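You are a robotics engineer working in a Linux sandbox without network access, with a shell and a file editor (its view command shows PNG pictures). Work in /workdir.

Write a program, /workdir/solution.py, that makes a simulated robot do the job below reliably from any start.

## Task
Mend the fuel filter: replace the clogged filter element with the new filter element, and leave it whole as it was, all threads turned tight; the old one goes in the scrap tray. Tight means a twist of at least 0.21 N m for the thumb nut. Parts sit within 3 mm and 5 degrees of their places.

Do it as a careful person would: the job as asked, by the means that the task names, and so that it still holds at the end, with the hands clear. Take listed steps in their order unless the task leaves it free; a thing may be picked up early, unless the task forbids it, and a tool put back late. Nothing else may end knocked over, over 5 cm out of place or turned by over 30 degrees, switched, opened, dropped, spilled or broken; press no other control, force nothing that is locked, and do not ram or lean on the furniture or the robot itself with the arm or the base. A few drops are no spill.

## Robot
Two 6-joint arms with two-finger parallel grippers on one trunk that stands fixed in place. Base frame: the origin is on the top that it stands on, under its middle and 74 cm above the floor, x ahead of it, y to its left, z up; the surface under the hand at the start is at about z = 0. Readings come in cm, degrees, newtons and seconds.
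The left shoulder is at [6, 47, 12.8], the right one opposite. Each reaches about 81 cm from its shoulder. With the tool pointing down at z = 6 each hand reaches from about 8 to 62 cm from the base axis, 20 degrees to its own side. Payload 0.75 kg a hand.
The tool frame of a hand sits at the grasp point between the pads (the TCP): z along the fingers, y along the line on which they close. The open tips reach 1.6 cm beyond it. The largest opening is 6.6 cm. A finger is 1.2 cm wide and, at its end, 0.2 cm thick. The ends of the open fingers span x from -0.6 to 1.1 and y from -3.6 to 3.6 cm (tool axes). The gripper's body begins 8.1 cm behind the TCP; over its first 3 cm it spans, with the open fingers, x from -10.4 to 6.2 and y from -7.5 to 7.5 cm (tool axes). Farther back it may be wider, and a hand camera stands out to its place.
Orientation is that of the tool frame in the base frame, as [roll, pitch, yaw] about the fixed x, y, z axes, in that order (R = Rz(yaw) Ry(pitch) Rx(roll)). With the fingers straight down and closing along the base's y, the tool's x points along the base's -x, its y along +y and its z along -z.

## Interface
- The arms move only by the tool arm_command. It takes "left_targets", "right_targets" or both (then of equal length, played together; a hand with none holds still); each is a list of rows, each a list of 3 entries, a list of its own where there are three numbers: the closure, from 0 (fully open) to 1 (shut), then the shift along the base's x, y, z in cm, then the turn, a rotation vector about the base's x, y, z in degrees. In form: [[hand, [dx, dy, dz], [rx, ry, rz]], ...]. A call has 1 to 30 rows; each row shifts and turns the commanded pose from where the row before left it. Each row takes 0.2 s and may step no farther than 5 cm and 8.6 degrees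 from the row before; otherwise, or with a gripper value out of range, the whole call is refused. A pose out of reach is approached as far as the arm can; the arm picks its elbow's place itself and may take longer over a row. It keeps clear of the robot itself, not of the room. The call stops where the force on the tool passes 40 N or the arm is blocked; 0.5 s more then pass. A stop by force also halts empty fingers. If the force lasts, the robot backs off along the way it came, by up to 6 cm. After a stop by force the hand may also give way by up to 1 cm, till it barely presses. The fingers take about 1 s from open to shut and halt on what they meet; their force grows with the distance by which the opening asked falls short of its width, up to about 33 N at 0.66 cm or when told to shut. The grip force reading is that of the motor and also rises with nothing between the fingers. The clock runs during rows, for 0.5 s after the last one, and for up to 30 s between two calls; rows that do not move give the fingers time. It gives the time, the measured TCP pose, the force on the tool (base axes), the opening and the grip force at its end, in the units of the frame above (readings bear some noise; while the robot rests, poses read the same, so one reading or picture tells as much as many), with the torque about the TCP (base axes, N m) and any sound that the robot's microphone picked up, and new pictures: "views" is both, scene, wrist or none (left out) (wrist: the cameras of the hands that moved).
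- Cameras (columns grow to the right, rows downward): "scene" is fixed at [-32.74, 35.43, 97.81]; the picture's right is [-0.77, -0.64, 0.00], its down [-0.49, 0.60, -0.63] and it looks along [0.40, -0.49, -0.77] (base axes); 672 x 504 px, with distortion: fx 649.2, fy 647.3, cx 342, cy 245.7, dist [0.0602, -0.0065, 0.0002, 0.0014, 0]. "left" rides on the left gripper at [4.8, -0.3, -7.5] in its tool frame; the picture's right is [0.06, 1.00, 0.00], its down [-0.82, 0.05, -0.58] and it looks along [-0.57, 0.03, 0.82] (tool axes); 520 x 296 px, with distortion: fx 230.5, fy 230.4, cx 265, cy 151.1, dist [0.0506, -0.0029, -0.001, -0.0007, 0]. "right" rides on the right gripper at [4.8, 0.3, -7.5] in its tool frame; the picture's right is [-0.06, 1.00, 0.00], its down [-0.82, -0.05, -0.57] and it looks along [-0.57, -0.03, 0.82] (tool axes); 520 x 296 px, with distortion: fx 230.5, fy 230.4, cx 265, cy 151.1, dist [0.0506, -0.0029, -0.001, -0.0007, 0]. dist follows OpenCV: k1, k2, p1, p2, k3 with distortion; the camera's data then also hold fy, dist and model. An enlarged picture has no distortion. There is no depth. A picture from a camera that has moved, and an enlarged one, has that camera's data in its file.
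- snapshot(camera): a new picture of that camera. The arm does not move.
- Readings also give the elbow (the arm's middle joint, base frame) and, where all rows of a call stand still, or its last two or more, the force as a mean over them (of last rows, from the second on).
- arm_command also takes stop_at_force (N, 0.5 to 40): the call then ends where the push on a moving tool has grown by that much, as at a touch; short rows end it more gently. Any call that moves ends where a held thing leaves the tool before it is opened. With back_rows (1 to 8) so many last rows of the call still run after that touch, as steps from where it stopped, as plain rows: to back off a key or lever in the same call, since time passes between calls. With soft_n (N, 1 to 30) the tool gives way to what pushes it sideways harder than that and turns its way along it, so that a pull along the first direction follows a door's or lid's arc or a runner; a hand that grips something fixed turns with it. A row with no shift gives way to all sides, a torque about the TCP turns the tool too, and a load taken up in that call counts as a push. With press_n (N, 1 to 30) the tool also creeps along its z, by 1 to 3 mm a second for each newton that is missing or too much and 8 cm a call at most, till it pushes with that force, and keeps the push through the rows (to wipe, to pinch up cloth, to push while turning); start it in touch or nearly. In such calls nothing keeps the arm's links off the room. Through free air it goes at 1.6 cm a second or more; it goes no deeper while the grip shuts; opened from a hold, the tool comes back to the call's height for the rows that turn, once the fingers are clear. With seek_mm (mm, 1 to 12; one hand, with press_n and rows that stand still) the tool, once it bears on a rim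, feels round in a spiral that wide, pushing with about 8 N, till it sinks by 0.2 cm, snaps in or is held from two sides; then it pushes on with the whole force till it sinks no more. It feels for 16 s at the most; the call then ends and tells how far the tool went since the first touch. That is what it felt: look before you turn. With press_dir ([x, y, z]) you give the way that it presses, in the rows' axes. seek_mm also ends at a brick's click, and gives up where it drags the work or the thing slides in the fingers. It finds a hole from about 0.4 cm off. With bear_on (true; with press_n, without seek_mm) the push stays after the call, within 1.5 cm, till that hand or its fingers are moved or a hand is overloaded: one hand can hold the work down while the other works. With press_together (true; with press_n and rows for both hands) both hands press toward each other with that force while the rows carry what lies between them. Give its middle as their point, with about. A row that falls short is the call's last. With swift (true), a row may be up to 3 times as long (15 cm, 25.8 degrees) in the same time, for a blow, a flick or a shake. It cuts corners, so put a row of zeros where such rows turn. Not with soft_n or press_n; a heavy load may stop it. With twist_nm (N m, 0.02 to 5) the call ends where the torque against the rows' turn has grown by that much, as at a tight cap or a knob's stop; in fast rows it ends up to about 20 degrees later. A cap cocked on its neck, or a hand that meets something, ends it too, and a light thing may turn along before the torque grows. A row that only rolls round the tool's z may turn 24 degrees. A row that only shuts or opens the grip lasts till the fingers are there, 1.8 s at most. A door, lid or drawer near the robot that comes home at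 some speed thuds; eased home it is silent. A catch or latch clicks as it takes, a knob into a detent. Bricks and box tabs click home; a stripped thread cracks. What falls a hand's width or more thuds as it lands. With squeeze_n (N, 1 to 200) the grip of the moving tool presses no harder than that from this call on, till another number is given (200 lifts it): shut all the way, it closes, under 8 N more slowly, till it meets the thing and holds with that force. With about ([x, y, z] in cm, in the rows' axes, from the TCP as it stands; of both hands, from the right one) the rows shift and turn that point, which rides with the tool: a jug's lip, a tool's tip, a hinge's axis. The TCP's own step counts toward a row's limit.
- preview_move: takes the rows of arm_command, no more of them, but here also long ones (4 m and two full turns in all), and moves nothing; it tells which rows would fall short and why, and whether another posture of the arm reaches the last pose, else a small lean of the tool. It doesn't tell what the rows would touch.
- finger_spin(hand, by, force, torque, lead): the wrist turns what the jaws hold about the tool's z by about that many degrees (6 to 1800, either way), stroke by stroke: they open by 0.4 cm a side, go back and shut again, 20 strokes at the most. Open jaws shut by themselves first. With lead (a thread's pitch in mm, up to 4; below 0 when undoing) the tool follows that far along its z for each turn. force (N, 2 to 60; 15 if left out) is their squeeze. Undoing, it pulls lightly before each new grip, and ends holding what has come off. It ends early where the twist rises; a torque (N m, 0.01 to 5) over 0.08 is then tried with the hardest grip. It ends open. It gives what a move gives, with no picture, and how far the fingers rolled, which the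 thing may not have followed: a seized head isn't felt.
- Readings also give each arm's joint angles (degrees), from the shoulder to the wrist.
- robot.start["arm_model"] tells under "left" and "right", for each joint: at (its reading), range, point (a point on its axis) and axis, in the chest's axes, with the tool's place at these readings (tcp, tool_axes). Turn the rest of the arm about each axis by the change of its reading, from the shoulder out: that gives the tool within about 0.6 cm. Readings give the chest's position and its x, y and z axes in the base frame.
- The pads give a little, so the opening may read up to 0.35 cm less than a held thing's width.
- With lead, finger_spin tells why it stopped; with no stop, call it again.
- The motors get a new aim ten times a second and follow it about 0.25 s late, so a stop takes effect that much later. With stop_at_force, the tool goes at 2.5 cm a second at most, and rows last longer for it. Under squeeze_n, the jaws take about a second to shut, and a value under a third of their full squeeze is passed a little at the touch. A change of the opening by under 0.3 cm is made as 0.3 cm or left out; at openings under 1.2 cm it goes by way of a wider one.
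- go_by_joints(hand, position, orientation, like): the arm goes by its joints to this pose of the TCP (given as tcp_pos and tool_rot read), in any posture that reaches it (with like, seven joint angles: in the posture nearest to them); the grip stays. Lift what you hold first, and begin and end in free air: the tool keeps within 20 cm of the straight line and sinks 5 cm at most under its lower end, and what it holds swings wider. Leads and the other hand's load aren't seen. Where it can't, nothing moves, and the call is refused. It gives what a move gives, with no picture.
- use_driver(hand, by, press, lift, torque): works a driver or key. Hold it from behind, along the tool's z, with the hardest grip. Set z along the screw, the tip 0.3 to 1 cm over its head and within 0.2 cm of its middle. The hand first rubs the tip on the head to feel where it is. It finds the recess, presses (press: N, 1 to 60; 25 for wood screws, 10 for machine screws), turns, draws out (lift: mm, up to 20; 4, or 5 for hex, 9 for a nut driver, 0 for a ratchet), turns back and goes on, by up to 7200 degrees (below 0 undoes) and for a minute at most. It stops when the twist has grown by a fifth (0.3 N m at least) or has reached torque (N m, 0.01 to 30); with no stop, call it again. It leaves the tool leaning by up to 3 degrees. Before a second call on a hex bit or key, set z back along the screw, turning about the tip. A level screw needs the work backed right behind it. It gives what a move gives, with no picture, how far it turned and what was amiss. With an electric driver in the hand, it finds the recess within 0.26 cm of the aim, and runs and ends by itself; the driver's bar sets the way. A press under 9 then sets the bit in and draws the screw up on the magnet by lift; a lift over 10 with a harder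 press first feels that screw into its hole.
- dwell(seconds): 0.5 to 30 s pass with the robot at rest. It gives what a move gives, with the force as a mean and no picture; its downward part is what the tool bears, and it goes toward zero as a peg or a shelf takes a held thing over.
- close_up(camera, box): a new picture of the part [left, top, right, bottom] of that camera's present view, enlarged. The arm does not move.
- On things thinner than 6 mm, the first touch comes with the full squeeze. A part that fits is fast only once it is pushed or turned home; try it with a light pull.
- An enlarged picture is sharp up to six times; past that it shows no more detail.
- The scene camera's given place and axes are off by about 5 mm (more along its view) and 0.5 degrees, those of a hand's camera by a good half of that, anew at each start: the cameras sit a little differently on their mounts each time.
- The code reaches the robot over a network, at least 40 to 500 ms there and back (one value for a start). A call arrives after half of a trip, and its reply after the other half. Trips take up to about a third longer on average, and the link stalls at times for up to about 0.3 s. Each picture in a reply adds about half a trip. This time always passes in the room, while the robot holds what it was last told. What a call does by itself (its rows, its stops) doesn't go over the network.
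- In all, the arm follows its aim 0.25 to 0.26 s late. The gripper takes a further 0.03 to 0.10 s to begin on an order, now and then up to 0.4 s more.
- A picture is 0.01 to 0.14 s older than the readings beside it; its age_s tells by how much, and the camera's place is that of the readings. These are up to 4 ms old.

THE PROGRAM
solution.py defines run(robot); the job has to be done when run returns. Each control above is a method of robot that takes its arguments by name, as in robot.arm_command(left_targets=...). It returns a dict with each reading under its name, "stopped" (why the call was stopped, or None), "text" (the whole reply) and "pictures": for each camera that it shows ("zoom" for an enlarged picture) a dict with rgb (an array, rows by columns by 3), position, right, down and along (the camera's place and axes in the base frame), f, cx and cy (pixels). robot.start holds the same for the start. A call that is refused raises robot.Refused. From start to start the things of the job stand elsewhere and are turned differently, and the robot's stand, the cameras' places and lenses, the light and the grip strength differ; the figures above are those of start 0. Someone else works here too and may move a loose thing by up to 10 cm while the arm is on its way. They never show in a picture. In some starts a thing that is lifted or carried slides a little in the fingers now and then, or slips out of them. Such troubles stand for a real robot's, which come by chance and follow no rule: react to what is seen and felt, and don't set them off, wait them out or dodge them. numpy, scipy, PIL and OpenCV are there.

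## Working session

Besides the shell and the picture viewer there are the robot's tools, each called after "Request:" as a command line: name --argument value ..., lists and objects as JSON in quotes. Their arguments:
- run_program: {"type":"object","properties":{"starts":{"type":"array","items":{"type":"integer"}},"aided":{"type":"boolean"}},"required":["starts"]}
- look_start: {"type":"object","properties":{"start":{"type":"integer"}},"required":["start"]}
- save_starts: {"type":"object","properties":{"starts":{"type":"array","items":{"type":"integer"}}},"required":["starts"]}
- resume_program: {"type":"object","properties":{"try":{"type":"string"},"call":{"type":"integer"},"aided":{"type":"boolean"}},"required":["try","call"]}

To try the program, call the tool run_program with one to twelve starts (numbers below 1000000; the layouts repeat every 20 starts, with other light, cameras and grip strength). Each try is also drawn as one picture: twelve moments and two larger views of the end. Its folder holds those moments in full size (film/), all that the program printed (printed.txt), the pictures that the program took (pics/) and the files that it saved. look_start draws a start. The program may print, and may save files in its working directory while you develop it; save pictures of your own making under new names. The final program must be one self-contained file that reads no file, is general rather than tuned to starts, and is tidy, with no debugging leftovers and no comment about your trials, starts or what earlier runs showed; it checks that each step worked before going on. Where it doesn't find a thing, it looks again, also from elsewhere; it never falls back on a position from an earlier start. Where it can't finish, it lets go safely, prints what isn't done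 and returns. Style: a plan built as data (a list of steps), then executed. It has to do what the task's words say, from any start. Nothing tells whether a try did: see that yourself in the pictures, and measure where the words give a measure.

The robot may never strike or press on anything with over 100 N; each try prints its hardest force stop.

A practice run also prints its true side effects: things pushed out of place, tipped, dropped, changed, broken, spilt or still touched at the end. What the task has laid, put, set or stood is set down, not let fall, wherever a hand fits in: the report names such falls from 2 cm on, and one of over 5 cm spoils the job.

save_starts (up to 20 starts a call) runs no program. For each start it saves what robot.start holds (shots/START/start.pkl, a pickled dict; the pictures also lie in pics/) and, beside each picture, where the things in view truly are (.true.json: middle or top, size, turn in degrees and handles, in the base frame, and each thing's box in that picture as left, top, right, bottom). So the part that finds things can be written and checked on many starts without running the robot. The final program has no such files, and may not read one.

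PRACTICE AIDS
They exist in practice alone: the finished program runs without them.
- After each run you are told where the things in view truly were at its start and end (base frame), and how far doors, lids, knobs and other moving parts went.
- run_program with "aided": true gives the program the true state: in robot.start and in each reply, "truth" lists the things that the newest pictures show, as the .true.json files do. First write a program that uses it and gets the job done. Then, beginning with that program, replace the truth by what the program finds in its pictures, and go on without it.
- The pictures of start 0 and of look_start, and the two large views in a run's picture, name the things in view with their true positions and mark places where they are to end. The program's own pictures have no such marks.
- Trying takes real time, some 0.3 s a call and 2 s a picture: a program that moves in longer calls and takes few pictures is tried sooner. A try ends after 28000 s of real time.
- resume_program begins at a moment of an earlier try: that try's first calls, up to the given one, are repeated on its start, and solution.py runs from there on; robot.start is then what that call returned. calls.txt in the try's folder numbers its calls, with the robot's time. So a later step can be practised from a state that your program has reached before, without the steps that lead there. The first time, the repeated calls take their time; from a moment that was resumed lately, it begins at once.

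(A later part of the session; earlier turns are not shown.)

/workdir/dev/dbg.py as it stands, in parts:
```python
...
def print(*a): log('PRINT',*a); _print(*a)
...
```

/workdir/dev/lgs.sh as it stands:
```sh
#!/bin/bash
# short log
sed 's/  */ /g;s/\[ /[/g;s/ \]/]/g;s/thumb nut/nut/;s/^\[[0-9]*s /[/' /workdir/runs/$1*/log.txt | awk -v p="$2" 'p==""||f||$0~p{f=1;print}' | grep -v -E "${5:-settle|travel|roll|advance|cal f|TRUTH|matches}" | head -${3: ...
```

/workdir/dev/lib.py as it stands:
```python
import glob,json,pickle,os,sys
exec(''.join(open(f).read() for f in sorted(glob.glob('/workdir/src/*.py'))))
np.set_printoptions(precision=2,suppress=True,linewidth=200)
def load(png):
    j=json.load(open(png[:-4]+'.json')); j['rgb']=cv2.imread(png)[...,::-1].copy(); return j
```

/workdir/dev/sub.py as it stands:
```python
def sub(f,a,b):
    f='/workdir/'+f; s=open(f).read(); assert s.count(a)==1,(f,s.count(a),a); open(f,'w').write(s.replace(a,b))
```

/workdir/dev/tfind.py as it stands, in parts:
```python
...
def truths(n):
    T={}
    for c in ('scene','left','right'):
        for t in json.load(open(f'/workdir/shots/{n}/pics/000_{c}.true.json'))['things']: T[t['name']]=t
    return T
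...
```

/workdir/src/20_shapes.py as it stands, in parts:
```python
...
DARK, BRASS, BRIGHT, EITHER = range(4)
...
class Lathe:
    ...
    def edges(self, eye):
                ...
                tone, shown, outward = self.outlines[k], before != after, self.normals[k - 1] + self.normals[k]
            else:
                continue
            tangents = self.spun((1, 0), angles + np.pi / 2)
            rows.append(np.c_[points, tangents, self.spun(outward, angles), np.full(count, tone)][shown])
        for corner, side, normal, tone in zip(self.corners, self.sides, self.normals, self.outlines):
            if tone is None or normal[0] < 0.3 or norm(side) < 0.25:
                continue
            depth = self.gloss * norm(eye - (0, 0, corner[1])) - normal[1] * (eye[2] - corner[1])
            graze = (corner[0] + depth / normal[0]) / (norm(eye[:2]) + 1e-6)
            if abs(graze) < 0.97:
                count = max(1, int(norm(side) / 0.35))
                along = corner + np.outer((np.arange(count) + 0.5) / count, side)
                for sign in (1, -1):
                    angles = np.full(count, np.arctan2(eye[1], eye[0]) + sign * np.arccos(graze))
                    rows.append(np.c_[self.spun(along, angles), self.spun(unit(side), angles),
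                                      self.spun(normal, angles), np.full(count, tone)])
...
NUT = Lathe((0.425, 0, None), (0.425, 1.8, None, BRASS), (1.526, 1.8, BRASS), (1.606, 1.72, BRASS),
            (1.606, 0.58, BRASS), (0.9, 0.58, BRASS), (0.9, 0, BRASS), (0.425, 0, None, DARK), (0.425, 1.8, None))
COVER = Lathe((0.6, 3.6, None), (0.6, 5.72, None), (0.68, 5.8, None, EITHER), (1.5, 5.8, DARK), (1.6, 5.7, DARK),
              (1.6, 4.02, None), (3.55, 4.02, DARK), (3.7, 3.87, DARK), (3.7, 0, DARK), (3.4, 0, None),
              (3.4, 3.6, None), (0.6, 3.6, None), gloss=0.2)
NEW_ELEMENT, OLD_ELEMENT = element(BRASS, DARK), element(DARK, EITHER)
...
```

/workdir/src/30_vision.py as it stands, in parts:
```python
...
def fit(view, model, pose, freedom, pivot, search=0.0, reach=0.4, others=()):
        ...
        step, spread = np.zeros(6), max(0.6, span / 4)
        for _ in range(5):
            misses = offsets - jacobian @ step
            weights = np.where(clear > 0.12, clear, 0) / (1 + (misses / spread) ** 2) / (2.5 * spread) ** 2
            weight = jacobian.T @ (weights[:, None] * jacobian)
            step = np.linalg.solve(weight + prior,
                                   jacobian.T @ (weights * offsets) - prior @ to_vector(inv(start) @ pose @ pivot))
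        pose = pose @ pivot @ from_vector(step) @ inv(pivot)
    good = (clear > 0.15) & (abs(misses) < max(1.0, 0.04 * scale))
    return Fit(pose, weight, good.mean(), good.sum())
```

```bash
cd /workdir && ls runs | tail -16; ls runs/033_start103/ runs/033_start103/pics | head -80; dev/lgs.sh 033_start103 slipped 70 200 'settle|travel|roll|advance|cal f'; cat dev/mock.py
```

```text
032_start44
032_start48
033_start100
033_start101
033_start102
033_start103
033_start104
033_start105
033_start106
033_start107
033_start108
033_start109
033_start43
033_start44
034_start104
034_start109
runs/033_start103/:
calls.txt
film
film.png
fits
log.txt
pics
printed.txt
solution.py
state_0.pkl
state_111.pkl
state_15.pkl
state_22.pkl
state_28.pkl
state_35.pkl
state_643.pkl

runs/033_start103/pics:
000_left.json
000_left.png
000_right.json
000_right.png
000_scene.json
000_scene.png
002_scene.json
002_scene.png
006_right.json
006_right.png
009_zoom.json
009_zoom.png
010_zoom.json
010_zoom.png
013_zoom.json
013_zoom.png
016_zoom.json
016_zoom.png
018_zoom.json
018_zoom.png
019_zoom.json
019_zoom.png
022_right.json
022_right.png
026_right.json
026_right.png
029_right.json
029_right.png
032_scene.json
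032_scene.png
035_left.json
035_left.png
037_left.json
037_left.png
040_scene.json
040_scene.png
044_zoom.json
044_zoom.png
047_zoom.json
047_zoom.png
142_right.json
142_right.png
144_zoom.json
144_zoom.png
147_zoom.json
147_zoom.png
150_zoom.json
150_zoom.png
153_zoom.json
153_zoom.png
155_scene.json
155_scene.png
157_zoom.json
157_zoom.png
159_zoom.json
159_zoom.png
162_zoom.json
162_zoom.png
164_zoom.json
164_zoom.png
166_left.json
166_left.png
[#113] PRINT set the nut aside: the thumb nut slipped out of the fingers
[#115] TRUTH moved nut [27. -15. 13.5] -> [43.9 -48.7 1.6] tilt 90
[#115] matches [(0.91, [43.2, -41.1]), (0.89, [45.9, -7.8]), (0.87, [55.2, -11.1])]
[#119] judge nut [43.2 -9.6 1.61] lean 90 to -165 -> [42.48 -9.32 1.61] lean 90 to -178 score 0.04 [0.0, 0.24]
[#119] inspected nut [45. -7.8 1.61] False true [43.9, -48.7, 1.6] tilt 90 yaw 21.0
[#124] inspected nut [43.2 -41.1 0.9] False true [43.9, -48.7, 1.6] tilt 90 yaw 21.0
[#126] matches [(0.95, [41.1, -46.8]), (0.85, [61.8, -51.0]), (0.75, [44.4, -17.7])]
[#130] judge nut [38.4 -46.8 0.9] lean 0 to 0 -> [37.04 -46.81 0.9] lean 0 to 168 score 0.07 [0.19, 0.05]
[#130] judge nut [38.7 -46.8 1.61] lean 90 to -165 -> [38.11 -45.36 1.61] lean 91 to 180 score 0.03 [0.24, 0.05]
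[#130] judge nut [39. -42.9 0.9] lean 180 to 0 -> [38.85 -41.34 0.9] lean 180 to -111 score 0.09 [0.15, 0.12]
[#130] judge nut [44.1 -49.2 0.9] lean 0 to 0 -> [43.93 -49.58 0.9] lean 1 to -14 score 0.07 [0.05, 0.24]
[#130] judge nut [44.1 -49.2 1.61] lean 90 to 120 -> [44.11 -49.05 1.61] lean 89 to 112 score 0.21 [0.08, 0.36]
[#130] judge nut [44.1 -48.6 0.9] lean 180 to 0 -> [44.44 -48.19 0.9] lean 179 to -124 score 0.1 [0.12, 0.22]
[#130] inspected nut [41.7 -46.2 1.61] False true [43.9, -48.7, 1.6] tilt 90 yaw 21.0
[#134] inspected nut [62.4 -50.4 1.61] False true [43.9, -48.7, 1.6] tilt 90 yaw 21.0
[#136] matches [(0.52, [43.5, -45.0]), (0.39, [55.2, -31.5]), (0.34, [28.2, -11.7])]
[#138] matches [(0.72, [43.2, -46.8]), (0.58, [43.2, -19.5]), (0.29, [43.5, -52.2])]
[#140] matches [(0.45, [45.3, -51.3])]
[#146] judge nut [43.8 -48.9 0.9] lean 0 to 0 -> [44.21 -48.73 0.9] lean 0 to 67 score 0.08 [0.02, 0.29]
[#146] judge nut [43.8 -48.9 1.61] lean 90 to -75 -> [43.93 -49.45 1.61] lean 91 to -69 score 0.26 [0.07, 0.86]
[#146] judge nut [43.8 -48.6 0.9] lean 180 to 0 -> [44.07 -48.5 0.9] lean 180 to -118 score 0.16 [0.07, 0.26]
[#146] inspected nut [45.9 -50.7 1.61] False true [43.9, -48.7, 1.6] tilt 90 yaw 21.0
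[#148] matches [(0.22, [25.5, -6.0]), (0.22, [23.7, -2.1]), (0.21, [23.4, 3.0])]
[#150] matches []
[#154] matches [(0.42, [52.8, -23.7]), (0.35, [54.3, -12.9]), (0.31, [39.6, -29.4])]
[#159] inspected nut [52.8 -24.6 1.61] False true -
[#161] matches [(0.88, [42.3, -40.5]), (0.83, [44.1, -9.9]), (0.63, [51.3, -13.5])]
[#163] matches []
[#166] matches [(0.95, [41.4, -39.6]), (0.62, [46.2, -20.7]), (0.58, [63.0, -15.0])]
[#170] judge nut [39.3 -42.3 0.9] lean 0 to 0 -> [39.18 -42.28 0.9] lean 0 to -79 score 0.13 [0.21, 0.07]
[#170] judge nut [39.6 -41.7 1.61] lean 90 to -150 -> [39.31 -42.29 1.61] lean 90 to -172 score 0.09 [0.33, 0.13]
[#170] judge nut [39.6 -42.6 0.9] lean 180 to 0 -> [39.04 -42.31 0.9] lean 179 to -89 score 0.09 [0.13, 0.12]
[#170] judge nut [38.1 -36.6 0.9] lean 0 to 0 -> [38.09 -36.01 0.9] lean 0 to 54 score 0.08 [0.11, 0.26]
[#170] judge nut [38.1 -36.9 1.61] lean 90 to -15 -> [38.37 -36.44 1.61] lean 90 to -9 score 0.09 [0.13, 0.22]
[#170] judge nut [38.1 -36.3 0.9] lean 180 to 0 -> [38.82 -36.41 0.9] lean 179 to 32 score 0.12 [0.12, 0.13]
[#170] inspected nut [40.5 -39.6 1.61] False true [43.9, -48.7, 1.6] tilt 90 yaw 21.0
[#174] inspected nut [63. -15. 0.9] False true [43.9, -48.7, 1.6] tilt 90 yaw 21.0
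[#177] matches [(0.84, [39.0, -37.2]), (0.52, [43.5, -48.0]), (0.37, [41.1, -33.0])]
[#181] judge nut [43.8 -48.9 0.9] lean 0 to 0 -> [43.67 -49.33 0.9] lean 0 to 16 score 0.09 [0.03, 0.24]
[#181] judge nut [44.1 -49.2 1.61] lean 90 to 135 -> [44.14 -49.04 1.61] lean 91 to 121 score 0.17 [0.07, 0.35]
[#181] judge nut [44.1 -48.9 0.9] lean 180 to 0 -> [43.67 -48.09 0.9] lean 179 to -78 score 0.07 [0.12, 0.25]
[#181] inspected nut [43.5 -48.9 1.61] False true [43.9, -48.7, 1.6] tilt 90 yaw 21.0
[#184] matches []
[#186] matches [(0.39, [24.0, 1.2]), (0.35, [16.8, -9.9]), (0.3, [25.2, -10.2])]
[#188] matches [(0.92, [44.1, -45.0]), (0.34, [42.9, -38.4]), (0.3, [14.1, -10.8])]
[#191] matches [(0.81, [47.1, -15.3]), (0.63, [55.2, -21.9]), (0.22, [56.4, -14.1])]
[#195] judge nut [44.7 -18.6 1.61] lean 90 to 180 -> [44.1 -18.89 1.61] lean 91 to -169 score 0.12 [0.09, 0.25]
[#195] inspected nut [48. -15.3 1.61] False true -
[#199] inspected nut [54.6 -21.3 1.61] False true -
[#201] matches [(0.87, [39.6, -11.4]), (0.65, [56.7, -33.3]), (0.64, [56.7, -28.2])]
[#205] judge nut [42.9 -14.4 0.9] lean 0 to 0 -> [41.66 -14.8 0.9] lean 0 to 44 score 0.04 [0.22, 0.11]
[#205] judge nut [42.9 -14.4 1.61] lean 90 to 180 -> [42.06 -13.63 1.61] lean 90 to 173 score 0.06 [0.33, 0.08]
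[#205] judge nut [43.2 -14.7 0.9] lean 180 to 0 -> [42.73 -14.14 0.9] lean 179 to -153 score 0.08 [0.32, 0.08]
[#205] judge nut [37.5 -10.2 0.9] lean 0 to 0 -> [36.76 -9.82 0.9] lean 0 to -17 score 0.02 [0.04, 0.09]
[#205] judge nut [38.1 -10.2 1.61] lean 90 to 15 -> [36.83 -10.24 1.61] lean 92 to -6 score 0.1 [0.12, 0.26]
[#205] judge nut [39.9 -14.7 1.61] lean 90 to -150 -> [40.97 -14.6 1.61] lean 90 to -155 score 0.07 [0.23, 0.09]
[#205] judge nut [43.5 -8.1 1.61] lean 90 to 120 -> [42.79 -6.74 1.61] lean 90 to 118 score 0.07 [0.04, 0.24]
[#205] judge nut [37.5 -9.9 0.9] lean 180 to 0 -> [36.46 -9.09 0.9] lean 180 to -168 score 0.06 [0.08, 0.09]
[#205] inspected nut [40.5 -11.4 1.61] False true -
[#210] inspected nut [56.7 -29.1 1.61] False true -
[#212] matches [(0.93, [45.6, -12.6])]
[#216] judge nut [41.7 -14.4 0.9] lean 0 to 0 -> [41.21 -14.33 0.9] lean 0 to -140 score 0.05 [0.21, 0.09]
[#216] judge nut [41.7 -14.4 1.61] lean 90 to -165 -> [40.93 -13.75 1.61] lean 90 to -171 score 0.07 [0.25, 0.12]
[#216] judge nut [41.7 -14.7 0.9] lean 180 to 0 -> [41.07 -14.03 0.9] lean 179 to 155 score 0.03 [0.17, 0.13]
[#216] inspected nut [44.7 -12.6 1.61] False true -
[#221] judge nut [27. -14.77 14.1] lean 0 to 0 -> [21.69 -16.37 16.15] lean 0 to 111 score 0.09 [0.1, 0.36]
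[#221] judge nut [27. -14.77 11.7] lean 0 to 0 -> [25.75 -9.64 10.93] lean 3 to -6 score 0.02 [0.19, 0.1]
[#221] inspected nut [27. -14.77 13.5] False true -
[#221] PRINT set the nut aside: the thumb nut was not found
[#223] matches [(0.9, [43.8, -7.8]), (0.89, [43.2, -41.1]), (0.85, [55.2, -11.1])]
# kinematic dry run: perfect sight, simple contacts.  usage: mock.py [drop=key:call:lean] starts...
exec(open('/workdir/dev/tfind.py').read().split("if __name__")[0])
import traceback
NAMES={'nut':'thumb nut','cover':'filter cover','old':'clogged filter element','new':'new filter element'}
class Refused(Exception): pass
class Mock:
    Refused=Refused
    def __init__(s,n):
        s.start=pickle.load(open(f'/workdir/shots/{n}/start.pkl','rb')); T=truths(n); T.update({k:v for k,v in truths((n+20)%40).items() if k not in T}); s.T=T
        s.link=Link(s); s.A={k:Arm(s.link,k) for k in('left','right')}; [(setattr(a,'span',a.span+.7),setattr(a,'limits',a.limits+(-3,3))) for a in s.A.values()]; s.cmd={k:a.aim for k,a in s.A.items()}; s.q={k:a.joints() for k,a in s.A.items()}
        s.F=shift(*T['thumb nut']['centre'][:2])@turn(z=T['thumb nut']['yaw']); s.tray=shift(*T['scrap']['top'][:2])@turn(z=T['scrap']['yaw'])
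        s.parts=Bench().parts
        for k,p in s.parts.items(): p.pose=s.F@shift(z=p.seat)
        s.parts['new'].pose=shift(*T['new filter element']['centre'][:2]); s.held={'left':None,'right':None}; s.w={'left':6.6,'right':6.6}; s.t=0; s.n=0; s.pics=0; s.turns=0; s.trace=[]; s.low=9; s.drop=None; s.stopped=None; s.pole=0
    def reply(s):
        r=dict(clock=s.t,stopped=s.stopped,text=''); s.stopped=None
        for k,a in s.A.items():
            p=a.chain(s.q[k])[0]; j=np.zeros(7); j[JOINTS]=s.q[k]
            r.update({k+'_tcp_pos':p[:3,3].tolist(),k+'_tool_rot':Rotation.from_matrix(p[:3,:3]).as_euler('xyz',degrees=True).tolist(),k+'_joint angles':j.tolist(),k+'_width':s.w[k],k+'_grip_force':0,k+'_contact_force':[0,0,s.f.get(k,0)],k+'_moment':[0,0,max(0,-s.turns*.02)]})
        return r
    f={}
    def arm_command(s,left_targets=None,right_targets=None,**o):
        k='left' if left_targets else 'right'; rows=left_targets or right_targets; a=s.A[k]; assert len(rows)<=30; s.n+=1; s.t+=.2*len(rows)+.8; s.f={}
        for c,d,r in rows:
            assert norm(d)<=5 and (norm(r)<=8.6 or (norm(r)<=24 and norm(d)==0 and abs(unit(np.array(r))@s.cmd[k][:3,2])>.999)),(d,r)
            s.cmd[k]=changed(s.cmd[k],np.r_[d,r]); q=a.solve(s.cmd[k],s.q[k]); assert q is not None,('unreach',s.cmd[k][:3,3],s.q[k])
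            reach=norm(apply(a.chain(q)[0],a.wrist)[:2]-a.shoulder[:2]); q=q+np.array([0,.034*reach-.55,.7,0,0,0]); sl=np.array([.25,.7,.6,.2,.15,.3])
            q=np.clip(s.q[k],q-sl,q+sl); P=a.chain(q)[0]; h=s.held[k]
            if h:
                p,H=h; foot=(P@H)[:3,3]; on=norm(foot[:2]-s.F[:2,3])<1 and lean(P@H)<10; lo=(p.seat if on else .4 if norm(foot[:2]-s.tray[:2,3])<6 else 0); hi=99
                if not on: foot=np.array([0,0,apply(P@H,np.vstack([Lathe.spun(c_,np.arange(36)*np.pi/18) for c_ in p.shape.corners]))[:,2].min()])
                if p is s.parts['nut'] and on:
                    if s.turns<2250 or (foot[2]<13.45 and (q[5]-s.q[k][5])*a.roll_sign>1): s.turns=min(2260,s.turns-(q[5]-s.q[k][5])*a.roll_sign)
                    lo=12.6+.8*s.turns/2250; hi=lo if s.turns<2250 else 99
                z=np.clip(foot[2],lo,hi)
                if z!=foot[2]: s.f={k:25*(z-foot[2])}; q=a.solve(shift(z=z-foot[2])@P,q); P=a.chain(q)[0]
                p.pose=P@H
                if s.drop and p is s.parts[s.drop[0]] and norm(foot[:2]-s.F[:2,3])>6 and p.pose[2,3]>9 and norm(p.pose[:2,3]-s.F[:2,3])>6:
                    p.pose=s.landing(p,s.drop[1]); out.append(f'DROP({p.middle(p.pose)[0]:.0f},{p.middle(p.pose)[1]:.0f},{bearing(p.pose[:3,2]):.0f})'); s.drop=None; s.held[k]=None; s.w[k]=0; s.stopped='the held thing left the tool'; s.q[k]=q; s.cmd[k]=a.holding(q); return s.reply()
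            s.q[k]=q; s.trace.append((k,P)); s.pole=max(s.pole,past_pole(apply(P,HAND)))
            L=s.T.get('leaflet')
            if L:
                x=apply(inv(shift(*L['centre'][:2])@turn(z=L['yaw']))@P,HAND); ins=(abs(x[:,0])<22)&(abs(x[:,1])<11)
                if ins.any(): s.low=min(s.low,(x[ins,2]-np.clip((x[ins,1]+9.65)*1.6,0,26.5)).min())
            if c==1 and not h:
                s.w[k]=0
                for p in s.parts.values():
                    for g in p.grips:
                        if norm(p.middle(P@g.hold)-p.middle(p.pose))<.6 and lean(inv(P@g.hold)@p.pose)<6: s.held[k]=(p,inv(P)@p.pose); s.w[k]=g.width
            elif c<1:
                if h and lean(h[0].pose)>5: pass
                s.held[k]=None; s.w[k]=6.6*(1-c)
        return s.reply()
    def landing(s,p,l):
        T=Table(); _add(T,None)
        while True:
            spot=s.F[:3,3]+rng.uniform(-22,22,3)*(1,1,0)
            if T.room(spot)>p.shape.radius+.5 and norm(spot-s.F[:3,3])<22: return shift(*spot)@turn(z=rng.uniform(0,360))@p.postures(l,360)[0]
    def snapshot(s,camera): s.pics+=1; s.n+=1; return dict(s.reply(),pictures={camera:s.start['pictures'][camera]})
    def close_up(s,camera,box): s.pics+=1; s.n+=1; return dict(s.reply(),pictures={'zoom':s.start['pictures'][camera]})
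def fit(view,model,pose,freedom,pivot,search=0.0,reach=0.4,others=()):
    if model[0][0] is PLATE: pose=R.F
    for p in R.parts.values():
        if model[0][0] is p.shape:
            if p.reversible and lean(inv(pose)@p.pose)>90: p.pose=p.pose@p.centre@turn(y=180)@inv(p.centre)
            if lean(inv(pose)@p.pose)>20 or norm(p.middle(pose)-p.middle(p.pose))>4: return Fit(pose,np.eye(6)*400,.1,10)
            pose=swing(pose[:3,2],p.pose[:3,2])@pose; pose[:3,3]=p.pose[:3,3]
    return Fit(pose,np.eye(6)*400,.9,100)
def matches(view,pieces,postures,*a):
    if pieces is FILTER_PIECES: return [Match(.8,R.F)]
    if pieces is TRAY_PIECES: return [Match(.8,R.tray)]
    p=[p for p in R.parts.values() if p.pieces is pieces][0]; best=min(postures,key=lambda q:lean(inv(q)@p.pose))
    return [Match(.8,shift(*p.middle(p.pose)[:2])@best)]
def _add(self,view):
    g=self.grid; ok=(norm(g-R.F[:3,3],axis=2)>8.5)&(norm(g,axis=2)>7)&(g[...,0]>R.F[0,3]-27)
    for k,t in R.T.items():
        x=apply(inv(shift(*t.get('centre',t.get('top'))[:2])@turn(z=t['yaw'])),g); ok&=~((abs(x[...,0])<t['size'][0]/2+1)&(abs(x[...,1])<t['size'][1]/2+1))
    self.note(np.uint8(ok))
Table.add=_add
_take=Hand.take
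def take(s,p,g,*a,**k): _take(s,p,g,*a,**k); out.append(f"{s.arm.side[0]}{g.tilt:.0f}")
Hand.take=take
_sd=Hand.set_down
def sd(s,p,*a,**k): _sd(s,p,*a,**k); out.append(f"({p[0,3]:.0f},{p[1,3]:.0f})"+(f'L{lean(p):.0f}' if lean(p)>1 else ''))
Hand.set_down=sd
_cal=Hand.calibrate
def cal(s): _cal(s); out.append('cal'+s.arm.side[0])
Hand.calibrate=cal
_print=print
def print(*a,**k):
    if not str(a[0]).startswith('Done'): out.append('['+' '.join(map(str,a))+']')
if __name__=='__main__':
  drop=[a for a in sys.argv[1:] if ':' in a]
  for n in [int(a) for a in sys.argv[1:] if ':' not in a]:
    R=Mock(n); out=[]; t0=time.time(); rng=np.random.default_rng(n)
    if drop: R.drop=(drop[0].split(':')[0],float(drop[0].split(':')[1]))
    try: run(R)
    except Exception: traceback.print_exc(limit=-4)
    _print(n,f'{R.t:.0f}s {R.n} calls {R.pics} pics, leaflet {R.low:.1f} pole {R.pole:.1f} cpu {time.time()-t0:.0f}',*out,flush=True)
```

```bash
cd /workdir && python3 mont.py 3 0.9 runs/033_start103/pics/$(ls runs/033_start103/pics | grep -E '^1[0-9][0-9].*png' | head -0) $(ls runs/033_start103/pics/*.png | sed -n '19,33p') 2>&1 | tail -1; ls runs/033_start103/pics/*.png | sed -n '19,33p'; cat mont.py
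```

```text
IsADirectoryError: [Errno 21] Is a directory: 'runs/033_start103/pics/'
runs/033_start103/pics/044_zoom.png
runs/033_start103/pics/047_zoom.png
runs/033_start103/pics/142_right.png
runs/033_start103/pics/144_zoom.png
runs/033_start103/pics/147_zoom.png
runs/033_start103/pics/150_zoom.png
runs/033_start103/pics/153_zoom.png
runs/033_start103/pics/155_scene.png
runs/033_start103/pics/157_zoom.png
runs/033_start103/pics/159_zoom.png
runs/033_start103/pics/162_zoom.png
runs/033_start103/pics/164_zoom.png
runs/033_start103/pics/166_left.png
runs/033_start103/pics/169_left.png
runs/033_start103/pics/171_left.png
import sys
from PIL import Image, ImageDraw
def mont(files, out, cols=2, scale=1.0):
    ims=[Image.open(f).convert('RGB') for f in files]
    ims=[i.resize((int(i.width*scale),int(i.height*scale)),Image.LANCZOS) if scale!=1 else i for i in ims]
    rows=[ims[i:i+cols] for i in range(0,len(ims),cols)]
    W=max(sum(i.width for i in r) for r in rows); H=sum(max(i.height for i in r) for r in rows)
    M=Image.new('RGB',(W,H)); y=0; k=0; d=ImageDraw.Draw(M)
    for r in rows:
        x=0
        for i in r:
            M.paste(i,(x,y)); d.text((x+3,y+2),files[k].split('/')[-1][:-4],fill=(255,0,255)); x+=i.width; k+=1
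        y+=max(i.height for i in r)
    M.save(out)
if __name__=='__main__':
    mont(sys.argv[3:],'/workdir/pics/m.png',int(sys.argv[1]),float(sys.argv[2]))
```

```bash
cd /workdir && cd runs/033_start103/pics && python3 /workdir/mont.py 3 0.8 142_right.png 144_zoom.png 147_zoom.png 150_zoom.png 153_zoom.png 155_scene.png 157_zoom.png 159_zoom.png 162_zoom.png 164_zoom.png 166_left.png 169_left.png
```

```text
(no output)
```

View /workdir/pics/m.png

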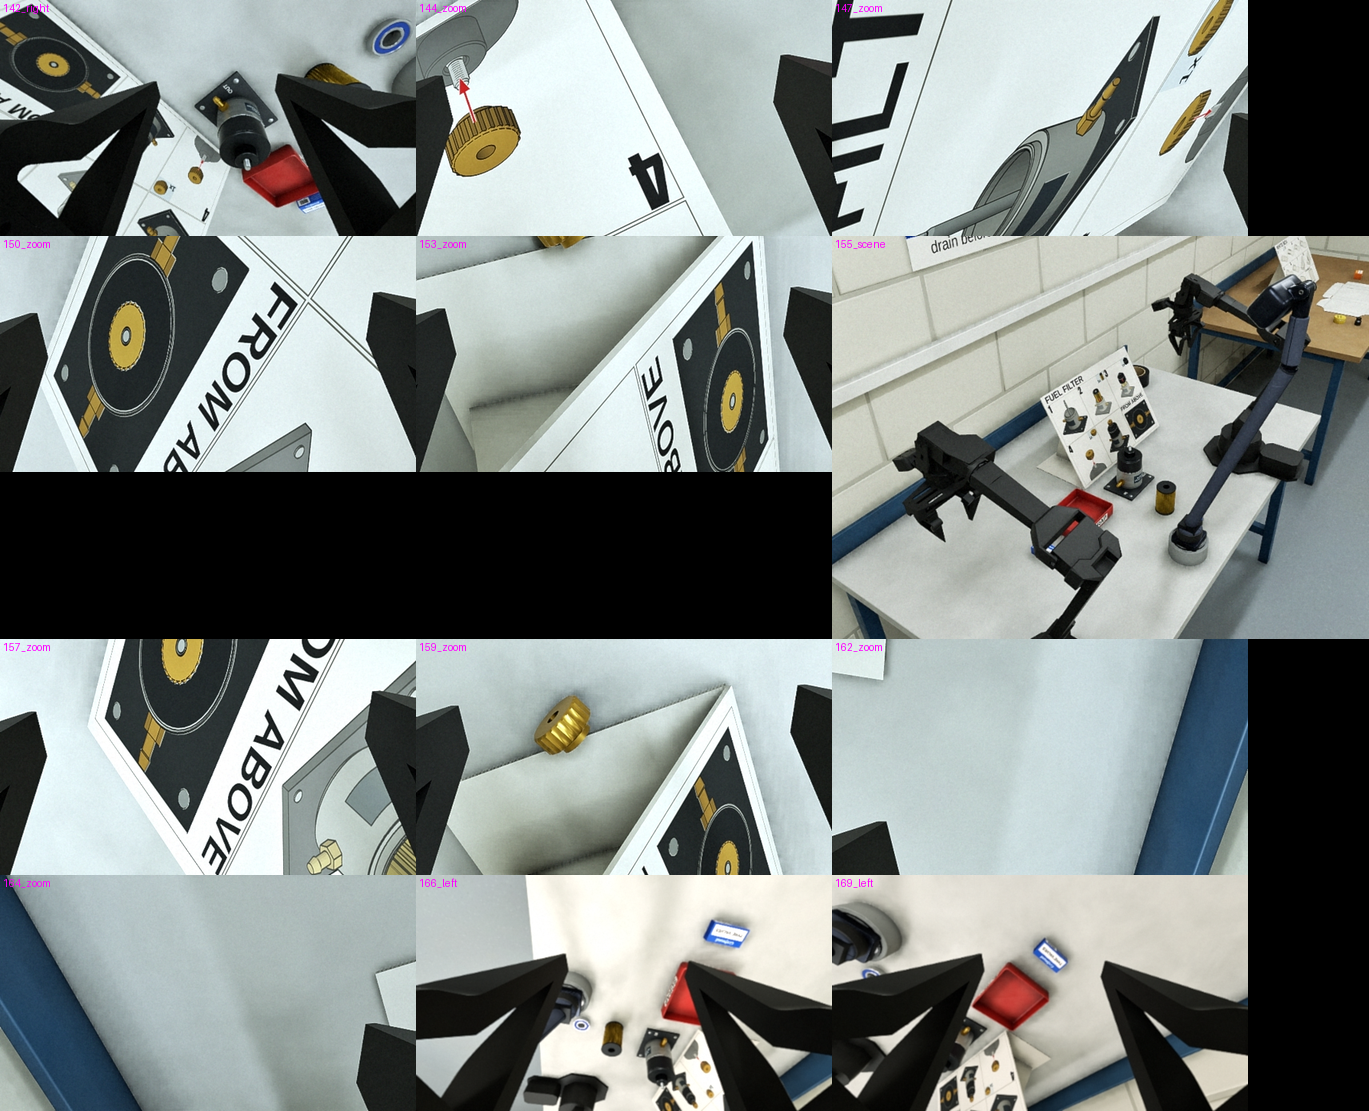

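```bash
cd /workdir && cat dev/tfind.py | head -30; python3 - <<'E'
exec(open('/workdir/dev/tfind.py').read().split("if __name__")[0])
for n in range(20):
    T=truths(n); T.update({k:v for k,v in truths((n+20)%40).items() if k not in T})
    F=np.array(T['thumb nut']['centre'][:2])
    print(n,F,'new',(np.array(T['new filter element']['centre'][:2])-F).round(),'tray',(np.array(T['scrap']['top'][:2])-F).round(),'leaf',(np.array(T['leaflet']['centre'][:2])-F).round() if 'leaflet' in T else None, T['leaflet']['yaw'] if 'leaflet' in T else '', [k for k in T if k not in ('thumb nut','new filter element','scrap','leaflet','filter cover','clogged filter element')])
E
```

```text
exec(open('/workdir/dev/lib.py').read())
import time
def truths(n):
    T={}
    for c in ('scene','left','right'):
        for t in json.load(open(f'/workdir/shots/{n}/pics/000_{c}.true.json'))['things']: T[t['name']]=t
    return T
def views(n):
    s=pickle.load(open(f'/workdir/shots/{n}/start.pkl','rb'))
    class R: start=s
    L=Link(R()); return [Camera(L).view(s['pictures']['scene'])]+[Camera(L,Arm(L,k)).view(s['pictures'][k]) for k in('left','right')]
if __name__=='__main__':
  for n in map(int,sys.argv[1:]):
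    T=truths(n); V=views(n); t0=time.time(); o=f'{n:2d}'
    for name,pc,post in (('thumb nut',FILTER_PIECES,[turn(z=a) for a in range(0,180,30)]),('new filter element',NEW_PIECES,[np.eye(4)]),('scrap',TRAY_PIECES,[turn(z=a) for a in range(0,180,30)])):
        c=np.array(T[name].get('centre',T[name].get('top'))[:2]) if name in T else np.zeros(2)
        o+=' |'
        for v in V:
            M=matches(v,pc,post); d=[norm(m.pose[:2,3]-c) for m in M]
            g=[(m.score,e) for m,e in zip(M,d) if e<4]; b=[m.score for m,e in zip(M,d) if e>=4]
            o+=(f' {g[0][0]:.2f}({g[0][1]:.1f})' if g else ' ---------')+(f'/{b[0]:.2f}' if b else '/----')
    print(o,f'{time.time()-t0:.0f}s',flush=True)
0 [ 12. -10.] new [  1. -14.] tray [ 3. 21.] leaf [28.  4.] -72.0 ['duct tape', 'valve pack']
1 [27.  5.] new [ 10. -18.] tray [ 3. 21.] leaf [32. -6.] -94.0 ['scrap tray', 'valve pack', 'ball bearing']
2 [27.  5.] new [  4. -20.] tray [ 3. 21.] leaf [27.  4.] -86.0 ['scrap tray', 'valve pack', 'ball bearing', 'duct tape']
3 [ 27. -15.] new [-14.   4.] tray [ 3. 21.] leaf [ 18. -11.] -92.0 ['valve pack']
4 [27.  5.] new [ -8. -15.] tray [ 3. 21.] leaf [23. -8.] -92.0 ['scrap tray', 'valve pack', 'ball bearing', 'duct tape']
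5 [ 17. -15.] new [ -9. -10.] tray [ 3. 21.] leaf [ 26. -11.] -101.0 ['valve pack']
6 [27.  5.] new [ -1. -18.] tray [ 3. 21.] leaf [28. -5.] -82.0 ['scrap tray', 'valve pack', 'ball bearing', 'duct tape']
7 [ 12. -10.] new [  2. -14.] tray [ 3. 21.] leaf [ 30. -12.] -77.0 ['duct tape', 'valve pack']
8 [ 12. -10.] new [ 10. -14.] tray [ 3. 21.] leaf [28. -6.] -90.0 ['duct tape', 'valve pack']
9 [ 27. -15.] new [-11. -10.] tray [ 3. 21.] leaf [27.  1.] -93.0 ['valve pack', 'ball bearing']
10 [27.  5.] new [  1. -18.] tray [ 3. 21.] leaf [31. -4.] -95.0 ['scrap tray', 'valve pack', 'ball bearing', 'duct tape']
11 [27.  5.] new [ 10. -17.] tray [ 3. 21.] leaf [31.  3.] -86.0 ['scrap tray', 'valve pack', 'ball bearing']
12 [27.  5.] new [ -5. -23.] tray [ 3. 21.] leaf [27.  2.] -101.0 ['scrap tray', 'valve pack', 'ball bearing']
13 [ 12. -10.] new [  9. -13.] tray [ 3. 21.] leaf [30. -4.] -102.0 ['duct tape', 'valve pack']
14 [ 12. -10.] new [ -6. -11.] tray [ 3. 21.] leaf [30.  6.] -99.0 ['valve pack', 'duct tape']
15 [ 12. -10.] new [  3. -13.] tray [ 3. 21.] leaf [27. -6.] -88.0 ['valve pack', 'duct tape']
16 [ 12. -10.] new [ -1. -14.] tray [ 3. 21.] leaf [22.  9.] -88.0 ['duct tape', 'valve pack']
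17 [ 27. -15.] new [-11.  -8.] tray [ 3. 21.] leaf [26.  6.] -94.0 ['valve pack', 'ball bearing']
18 [ 12. -10.] new [  8. -16.] tray [ 3. 21.] leaf [28.  9.] -101.0 ['valve pack', 'duct tape']
19 [13.  5.] new [-2. 14.] tray [ -3. -21.] leaf None  ['ball bearing', 'scrap tray', 'valve pack']
```

```bash
cd /workdir && for r in runs/033_*; do echo $r $(grep -m1 calibrated $r/log.txt | sed 's/  */ /g' | cut -d' ' -f4-8) $(grep 'next move' $r/log.txt | head -2 | sed 's/  */ /g; s/.*to \[/[/; s/lean.*//'); done; cat dev/t4.py dev/refit.py dev/lib.py; python3 mont.py 4 0.55 $(ls runs/033_*/table.png 2>/dev/null | head -12)
```

```text
runs/033_start100 right [11.53 -9.81 0. ] [ -1.5 -18. 0.9] [ 24. -13.5 2.9]
runs/033_start101 left [26.55 4.81 0. ] [13.5 4.5 0.9] [13.5 15. 2.9]
runs/033_start102 left [26.36 4.83 0. ] [13.5 7.5 0.9] [13.5 18. 2.9]
runs/033_start103 right [ 27. -14.77 0. [ 24. -30. 0.9]
runs/033_start104 left [26.86 4.94 0. ] [13.5 3. 0.9] [16.5 15. 2.9]
runs/033_start105 right [ 16.22 -15.04 0. [ 19.5 -30. 0.9] [ 3. -15. 2.9]
runs/033_start106 left [27.37 4.81 0. ] [15. 7.5 0.9] [15. 18. 2.9]
runs/033_start107 right [12.36 -9.64 0. ] [ 0. -18. 0.9] [ 24. -13.5 2.9]
runs/033_start108 right [11.41 -9.9 0. ] [ 9. -25.5 0.9] [ 22.5 -10.5 2.9]
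runs/033_start109 right [ 27.22 -14.79 0. [ 30. -30. 0.9] [15. -4.5 2.9]
runs/033_start43 right [ 27.05 -14.75 0. [ 24. -30. 0.9] [ 15. -24. 2.9]
runs/033_start44 left [26.84 4.81 0. ] [13.5 4.5 0.9] [15. 15. 0.9]
exec(open('/workdir/dev/refit.py').read())
import collections
R=collections.defaultdict(list)
for f in sorted(glob.glob(sys.argv[1]+'/fits/*.pkl')):
    d=pickle.load(open(f,'rb')); n=d['model'][0][0]
    if n in sys.argv[2:]:
        d,v=saved(f); pv=d['pivot'] if np.ndim(d['pivot']) else shift(z=d['pivot'])
        F=fit(v,[(globals()[a],z) for a,z in d['model']],d['pose'],d['freedom'],pv,d['search'],d['reach'],[(globals()[a],p) for a,p in d['others']])
        R[n,tuple(d['freedom'])].append((d['support'],F.support,norm(change(F.pose@pv,d['out']@pv)[:3])))
for k,r in R.items(): r=np.array(r); print(k,len(r),'old',np.percentile(r[:,0],(0,25,50)),'new',np.percentile(r[:,1],(0,25,50)),'shift',np.percentile(r[:,2],(50,100)))
exec(open('/workdir/dev/lib.py').read())
def picture(run,n):
    # the n-th call's picture
    names=[l.split() for l in open(f'{run}/calls.txt')]; k=sum(1 for l in names[:n] if l[-1] in('snapshot','close_up'))
    return sorted(f for f in glob.glob(f'{run}/pics/*.png') if not os.path.basename(f).startswith('000'))[k-1]
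def saved(f):
    d=pickle.load(open(f,'rb')); run=f.split('/fits')[0]; p=load(picture(run,d['pic'])); v=View(p,d['cam'])
    v.blind=np.unpackbits(d['blind'])[:v.blind.size].reshape(v.blind.shape)*255; return d,v
def draw(view,model,pose,others=(),scale=1,text=''):
    im=np.ascontiguousarray(cv2.resize(view.rgb[...,::-1],None,fx=scale,fy=scale,interpolation=cv2.INTER_CUBIC)); rows=outline(view,model,pose,others)
    px,n=in_picture(view,rows,pose); off,cl=nearest_edges(view,px,n,rows[:,9],2.0); ok=view.shows(px)
    for p,o,c in zip((px[ok]+.5)*scale-.5,off[ok],cl[ok]): cv2.circle(im,(int(round(p[0])),int(round(p[1]))),1,(0,255,0) if c>.15 and abs(o)<1.3 else (0,0,255),-1)
    cv2.putText(im,text,(4,12),0,.42,(255,0,255)); return im
def sheet(ims,cols,name='pics/m.png'):
    ims=ims+[ims[0]*0]*(-len(ims)%cols); cv2.imwrite(name,np.vstack([np.hstack(ims[k:k+cols]) for k in range(0,len(ims),cols)]))
import glob,json,pickle,os,sys
exec(''.join(open(f).read() for f in sorted(glob.glob('/workdir/src/*.py'))))
np.set_printoptions(precision=2,suppress=True,linewidth=200)
def load(png):
    j=json.load(open(png[:-4]+'.json')); j['rgb']=cv2.imread(png)[...,::-1].copy(); return jTraceback (most recent call last):
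  File "/workdir/mont.py", line 16, in <module>
    mont(sys.argv[3:],'/workdir/pics/m.png',int(sys.argv[1]),float(sys.argv[2]))
    ~~~~^^^^^^^^^^^^^^^^^^^^^^^^^^^^^^^^^^^^^^^^^^^^^^^^^^^^^^^^^^^^^^^^^^^^^^^^
  File "/workdir/mont.py", line 7, in mont
    W=max(sum(i.width for i in r) for r in rows); H=sum(max(i.height for i in r) for r in rows)
ValueError: max() iterable argument is empty
```

```bash
cd /workdir && cp -r src dev/src_034 && python3 - <<'E'
exec(open('dev/sub.py').read())
sub('src/20_shapes.py','''(1.606, 0.58, BRASS), (0.9, 0.58, BRASS), (0.9, 0, BRASS), (0.425, 0, None, DARK), (0.425, 1.8, None))''',
'''(1.606, 0.58, BRASS), (0.9, 0.58, BRASS), (0.9, 0, BRASS, EITHER), (0.425, 0, None, DARK),
            (0.425, 1.8, None))''')
sub('src/20_shapes.py','''(3.7, 3.87, DARK), (3.7, 0, DARK), (3.4, 0, None),
              (3.4, 3.6, None), (0.6, 3.6, None), gloss=0.2)''','''(3.7, 3.87, DARK), (3.7, 0, DARK), (3.38, 0, None, DARK),
              (3.38, 3.6, None), (0.6, 3.6, None), gloss=0.2)''')
sub('src/20_shapes.py','depth = self.gloss * norm(','depth = self.gloss / 2 * norm(')
sub('src/30_vision.py','0.04 * scale','0.055 * scale')
E
for r in 034 033_start10[0-3]; do echo $r; python3 dev/t4.py "runs/$r*" COVER NUT; done
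```

```text
034
('NUT', (0.4, 0.1, 0.4, 1.0, 5, 1.0)) 36 old [0.29 0.55 0.85] new [0.29 0.55 0.82] shift [0.02 0.2 ]
('COVER', (0.4, 0.1, 0.4, 1.0, 5, 1.0)) 33 old [0.22 0.39 0.59] new [0.33 0.48 0.63] shift [0.02 0.5 ]
('NUT', (2.5, 2.5, 0.2, 1.5, 1.5, 5)) 28 old [0.41 0.57 0.77] new [0.41 0.5  0.78] shift [0.03 0.16]
('NUT', (0.8, 0.8, 0.2, 1.5, 1.5, 5)) 24 old [0.31 0.78 0.82] new [0.43 0.8  0.83] shift [0.01 0.09]
('NUT', (0.6, 0.6, 0.2, 1.5, 1.5, 5)) 22 old [0.64 0.76 0.81] new [0.62 0.79 0.88] shift [0.   0.14]
('NUT', (2, 2, 0.05, 2, 2, 15)) 39 old [0.07 0.76 0.85] new [0.11 0.69 0.78] shift [0.01 1.98]
('COVER', (2.5, 2.5, 0.2, 1.5, 1.5, 5)) 20 old [0.5  0.64 0.71] new [0.61 0.73 0.86] shift [0.02 0.38]
('COVER', (0.8, 0.8, 0.2, 1.5, 1.5, 5)) 20 old [0.54 0.68 0.77] new [0.65 0.79 0.86] shift [0.01 0.13]
('COVER', (0.6, 0.6, 0.2, 1.5, 1.5, 5)) 20 old [0.59 0.61 0.75] new [0.63 0.73 0.78] shift [0.01 0.12]
('COVER', (2, 2, 0.05, 2, 2, 15)) 24 old [0.45 0.68 0.82] new [0.46 0.77 0.82] shift [0.02 0.19]
033_start10[0-3]
('NUT', (0.4, 0.1, 0.4, 1.0, 5, 1.0)) 18 old [0.3  0.77 0.85] new [0.37 0.84 0.86] shift [0. 0.]
('COVER', (0.4, 0.1, 0.4, 1.0, 5, 1.0)) 18 old [0.22 0.42 0.72] new [0.27 0.46 0.77] shift [0.   0.19]
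('COVER', (2.5, 2.5, 0.2, 1.5, 1.5, 5)) 6 old [0.72 0.73 0.76] new [0.68 0.71 0.8 ] shift [0. 0.]
('COVER', (0.8, 0.8, 0.2, 1.5, 1.5, 5)) 6 old [0.68 0.71 0.78] new [0.75 0.75 0.77] shift [0. 0.]
('COVER', (0.6, 0.6, 0.2, 1.5, 1.5, 5)) 6 old [0.77 0.78 0.8 ] new [0.82 0.83 0.85] shift [0. 0.]
('COVER', (0.1, 0.1, 0.6, 2, 2, 0.1)) 3 old [0.64 0.66 0.68] new [0.75 0.76 0.78] shift [0.01 0.01]
('NUT', (2.5, 2.5, 0.2, 1.5, 1.5, 5)) 6 old [0.7  0.72 0.72] new [0.74 0.75 0.76] shift [0. 0.]
('NUT', (0.8, 0.8, 0.2, 1.5, 1.5, 5)) 6 old [0.77 0.78 0.82] new [0.82 0.83 0.86] shift [0. 0.]
('NUT', (0.6, 0.6, 0.2, 1.5, 1.5, 5)) 6 old [0.79 0.82 0.85] new [0.86 0.87 0.88] shift [0. 0.]
('NUT', (0.1, 0.1, 0.6, 2, 2, 0.1)) 3 old [0.83 0.85 0.86] new [0.87 0.88 0.9 ] shift [0. 0.]
('NUT', (2, 2, 0.05, 2, 2, 15)) 384 old [0.   0.1  0.15] new [0.   0.13 0.19] shift [0.04 5.52]
('NUT', (2, 2, 0.05, 8, 8, 1)) 20 old [0.09 0.1  0.13] new [0.09 0.1  0.13] shift [0. 0.]
```

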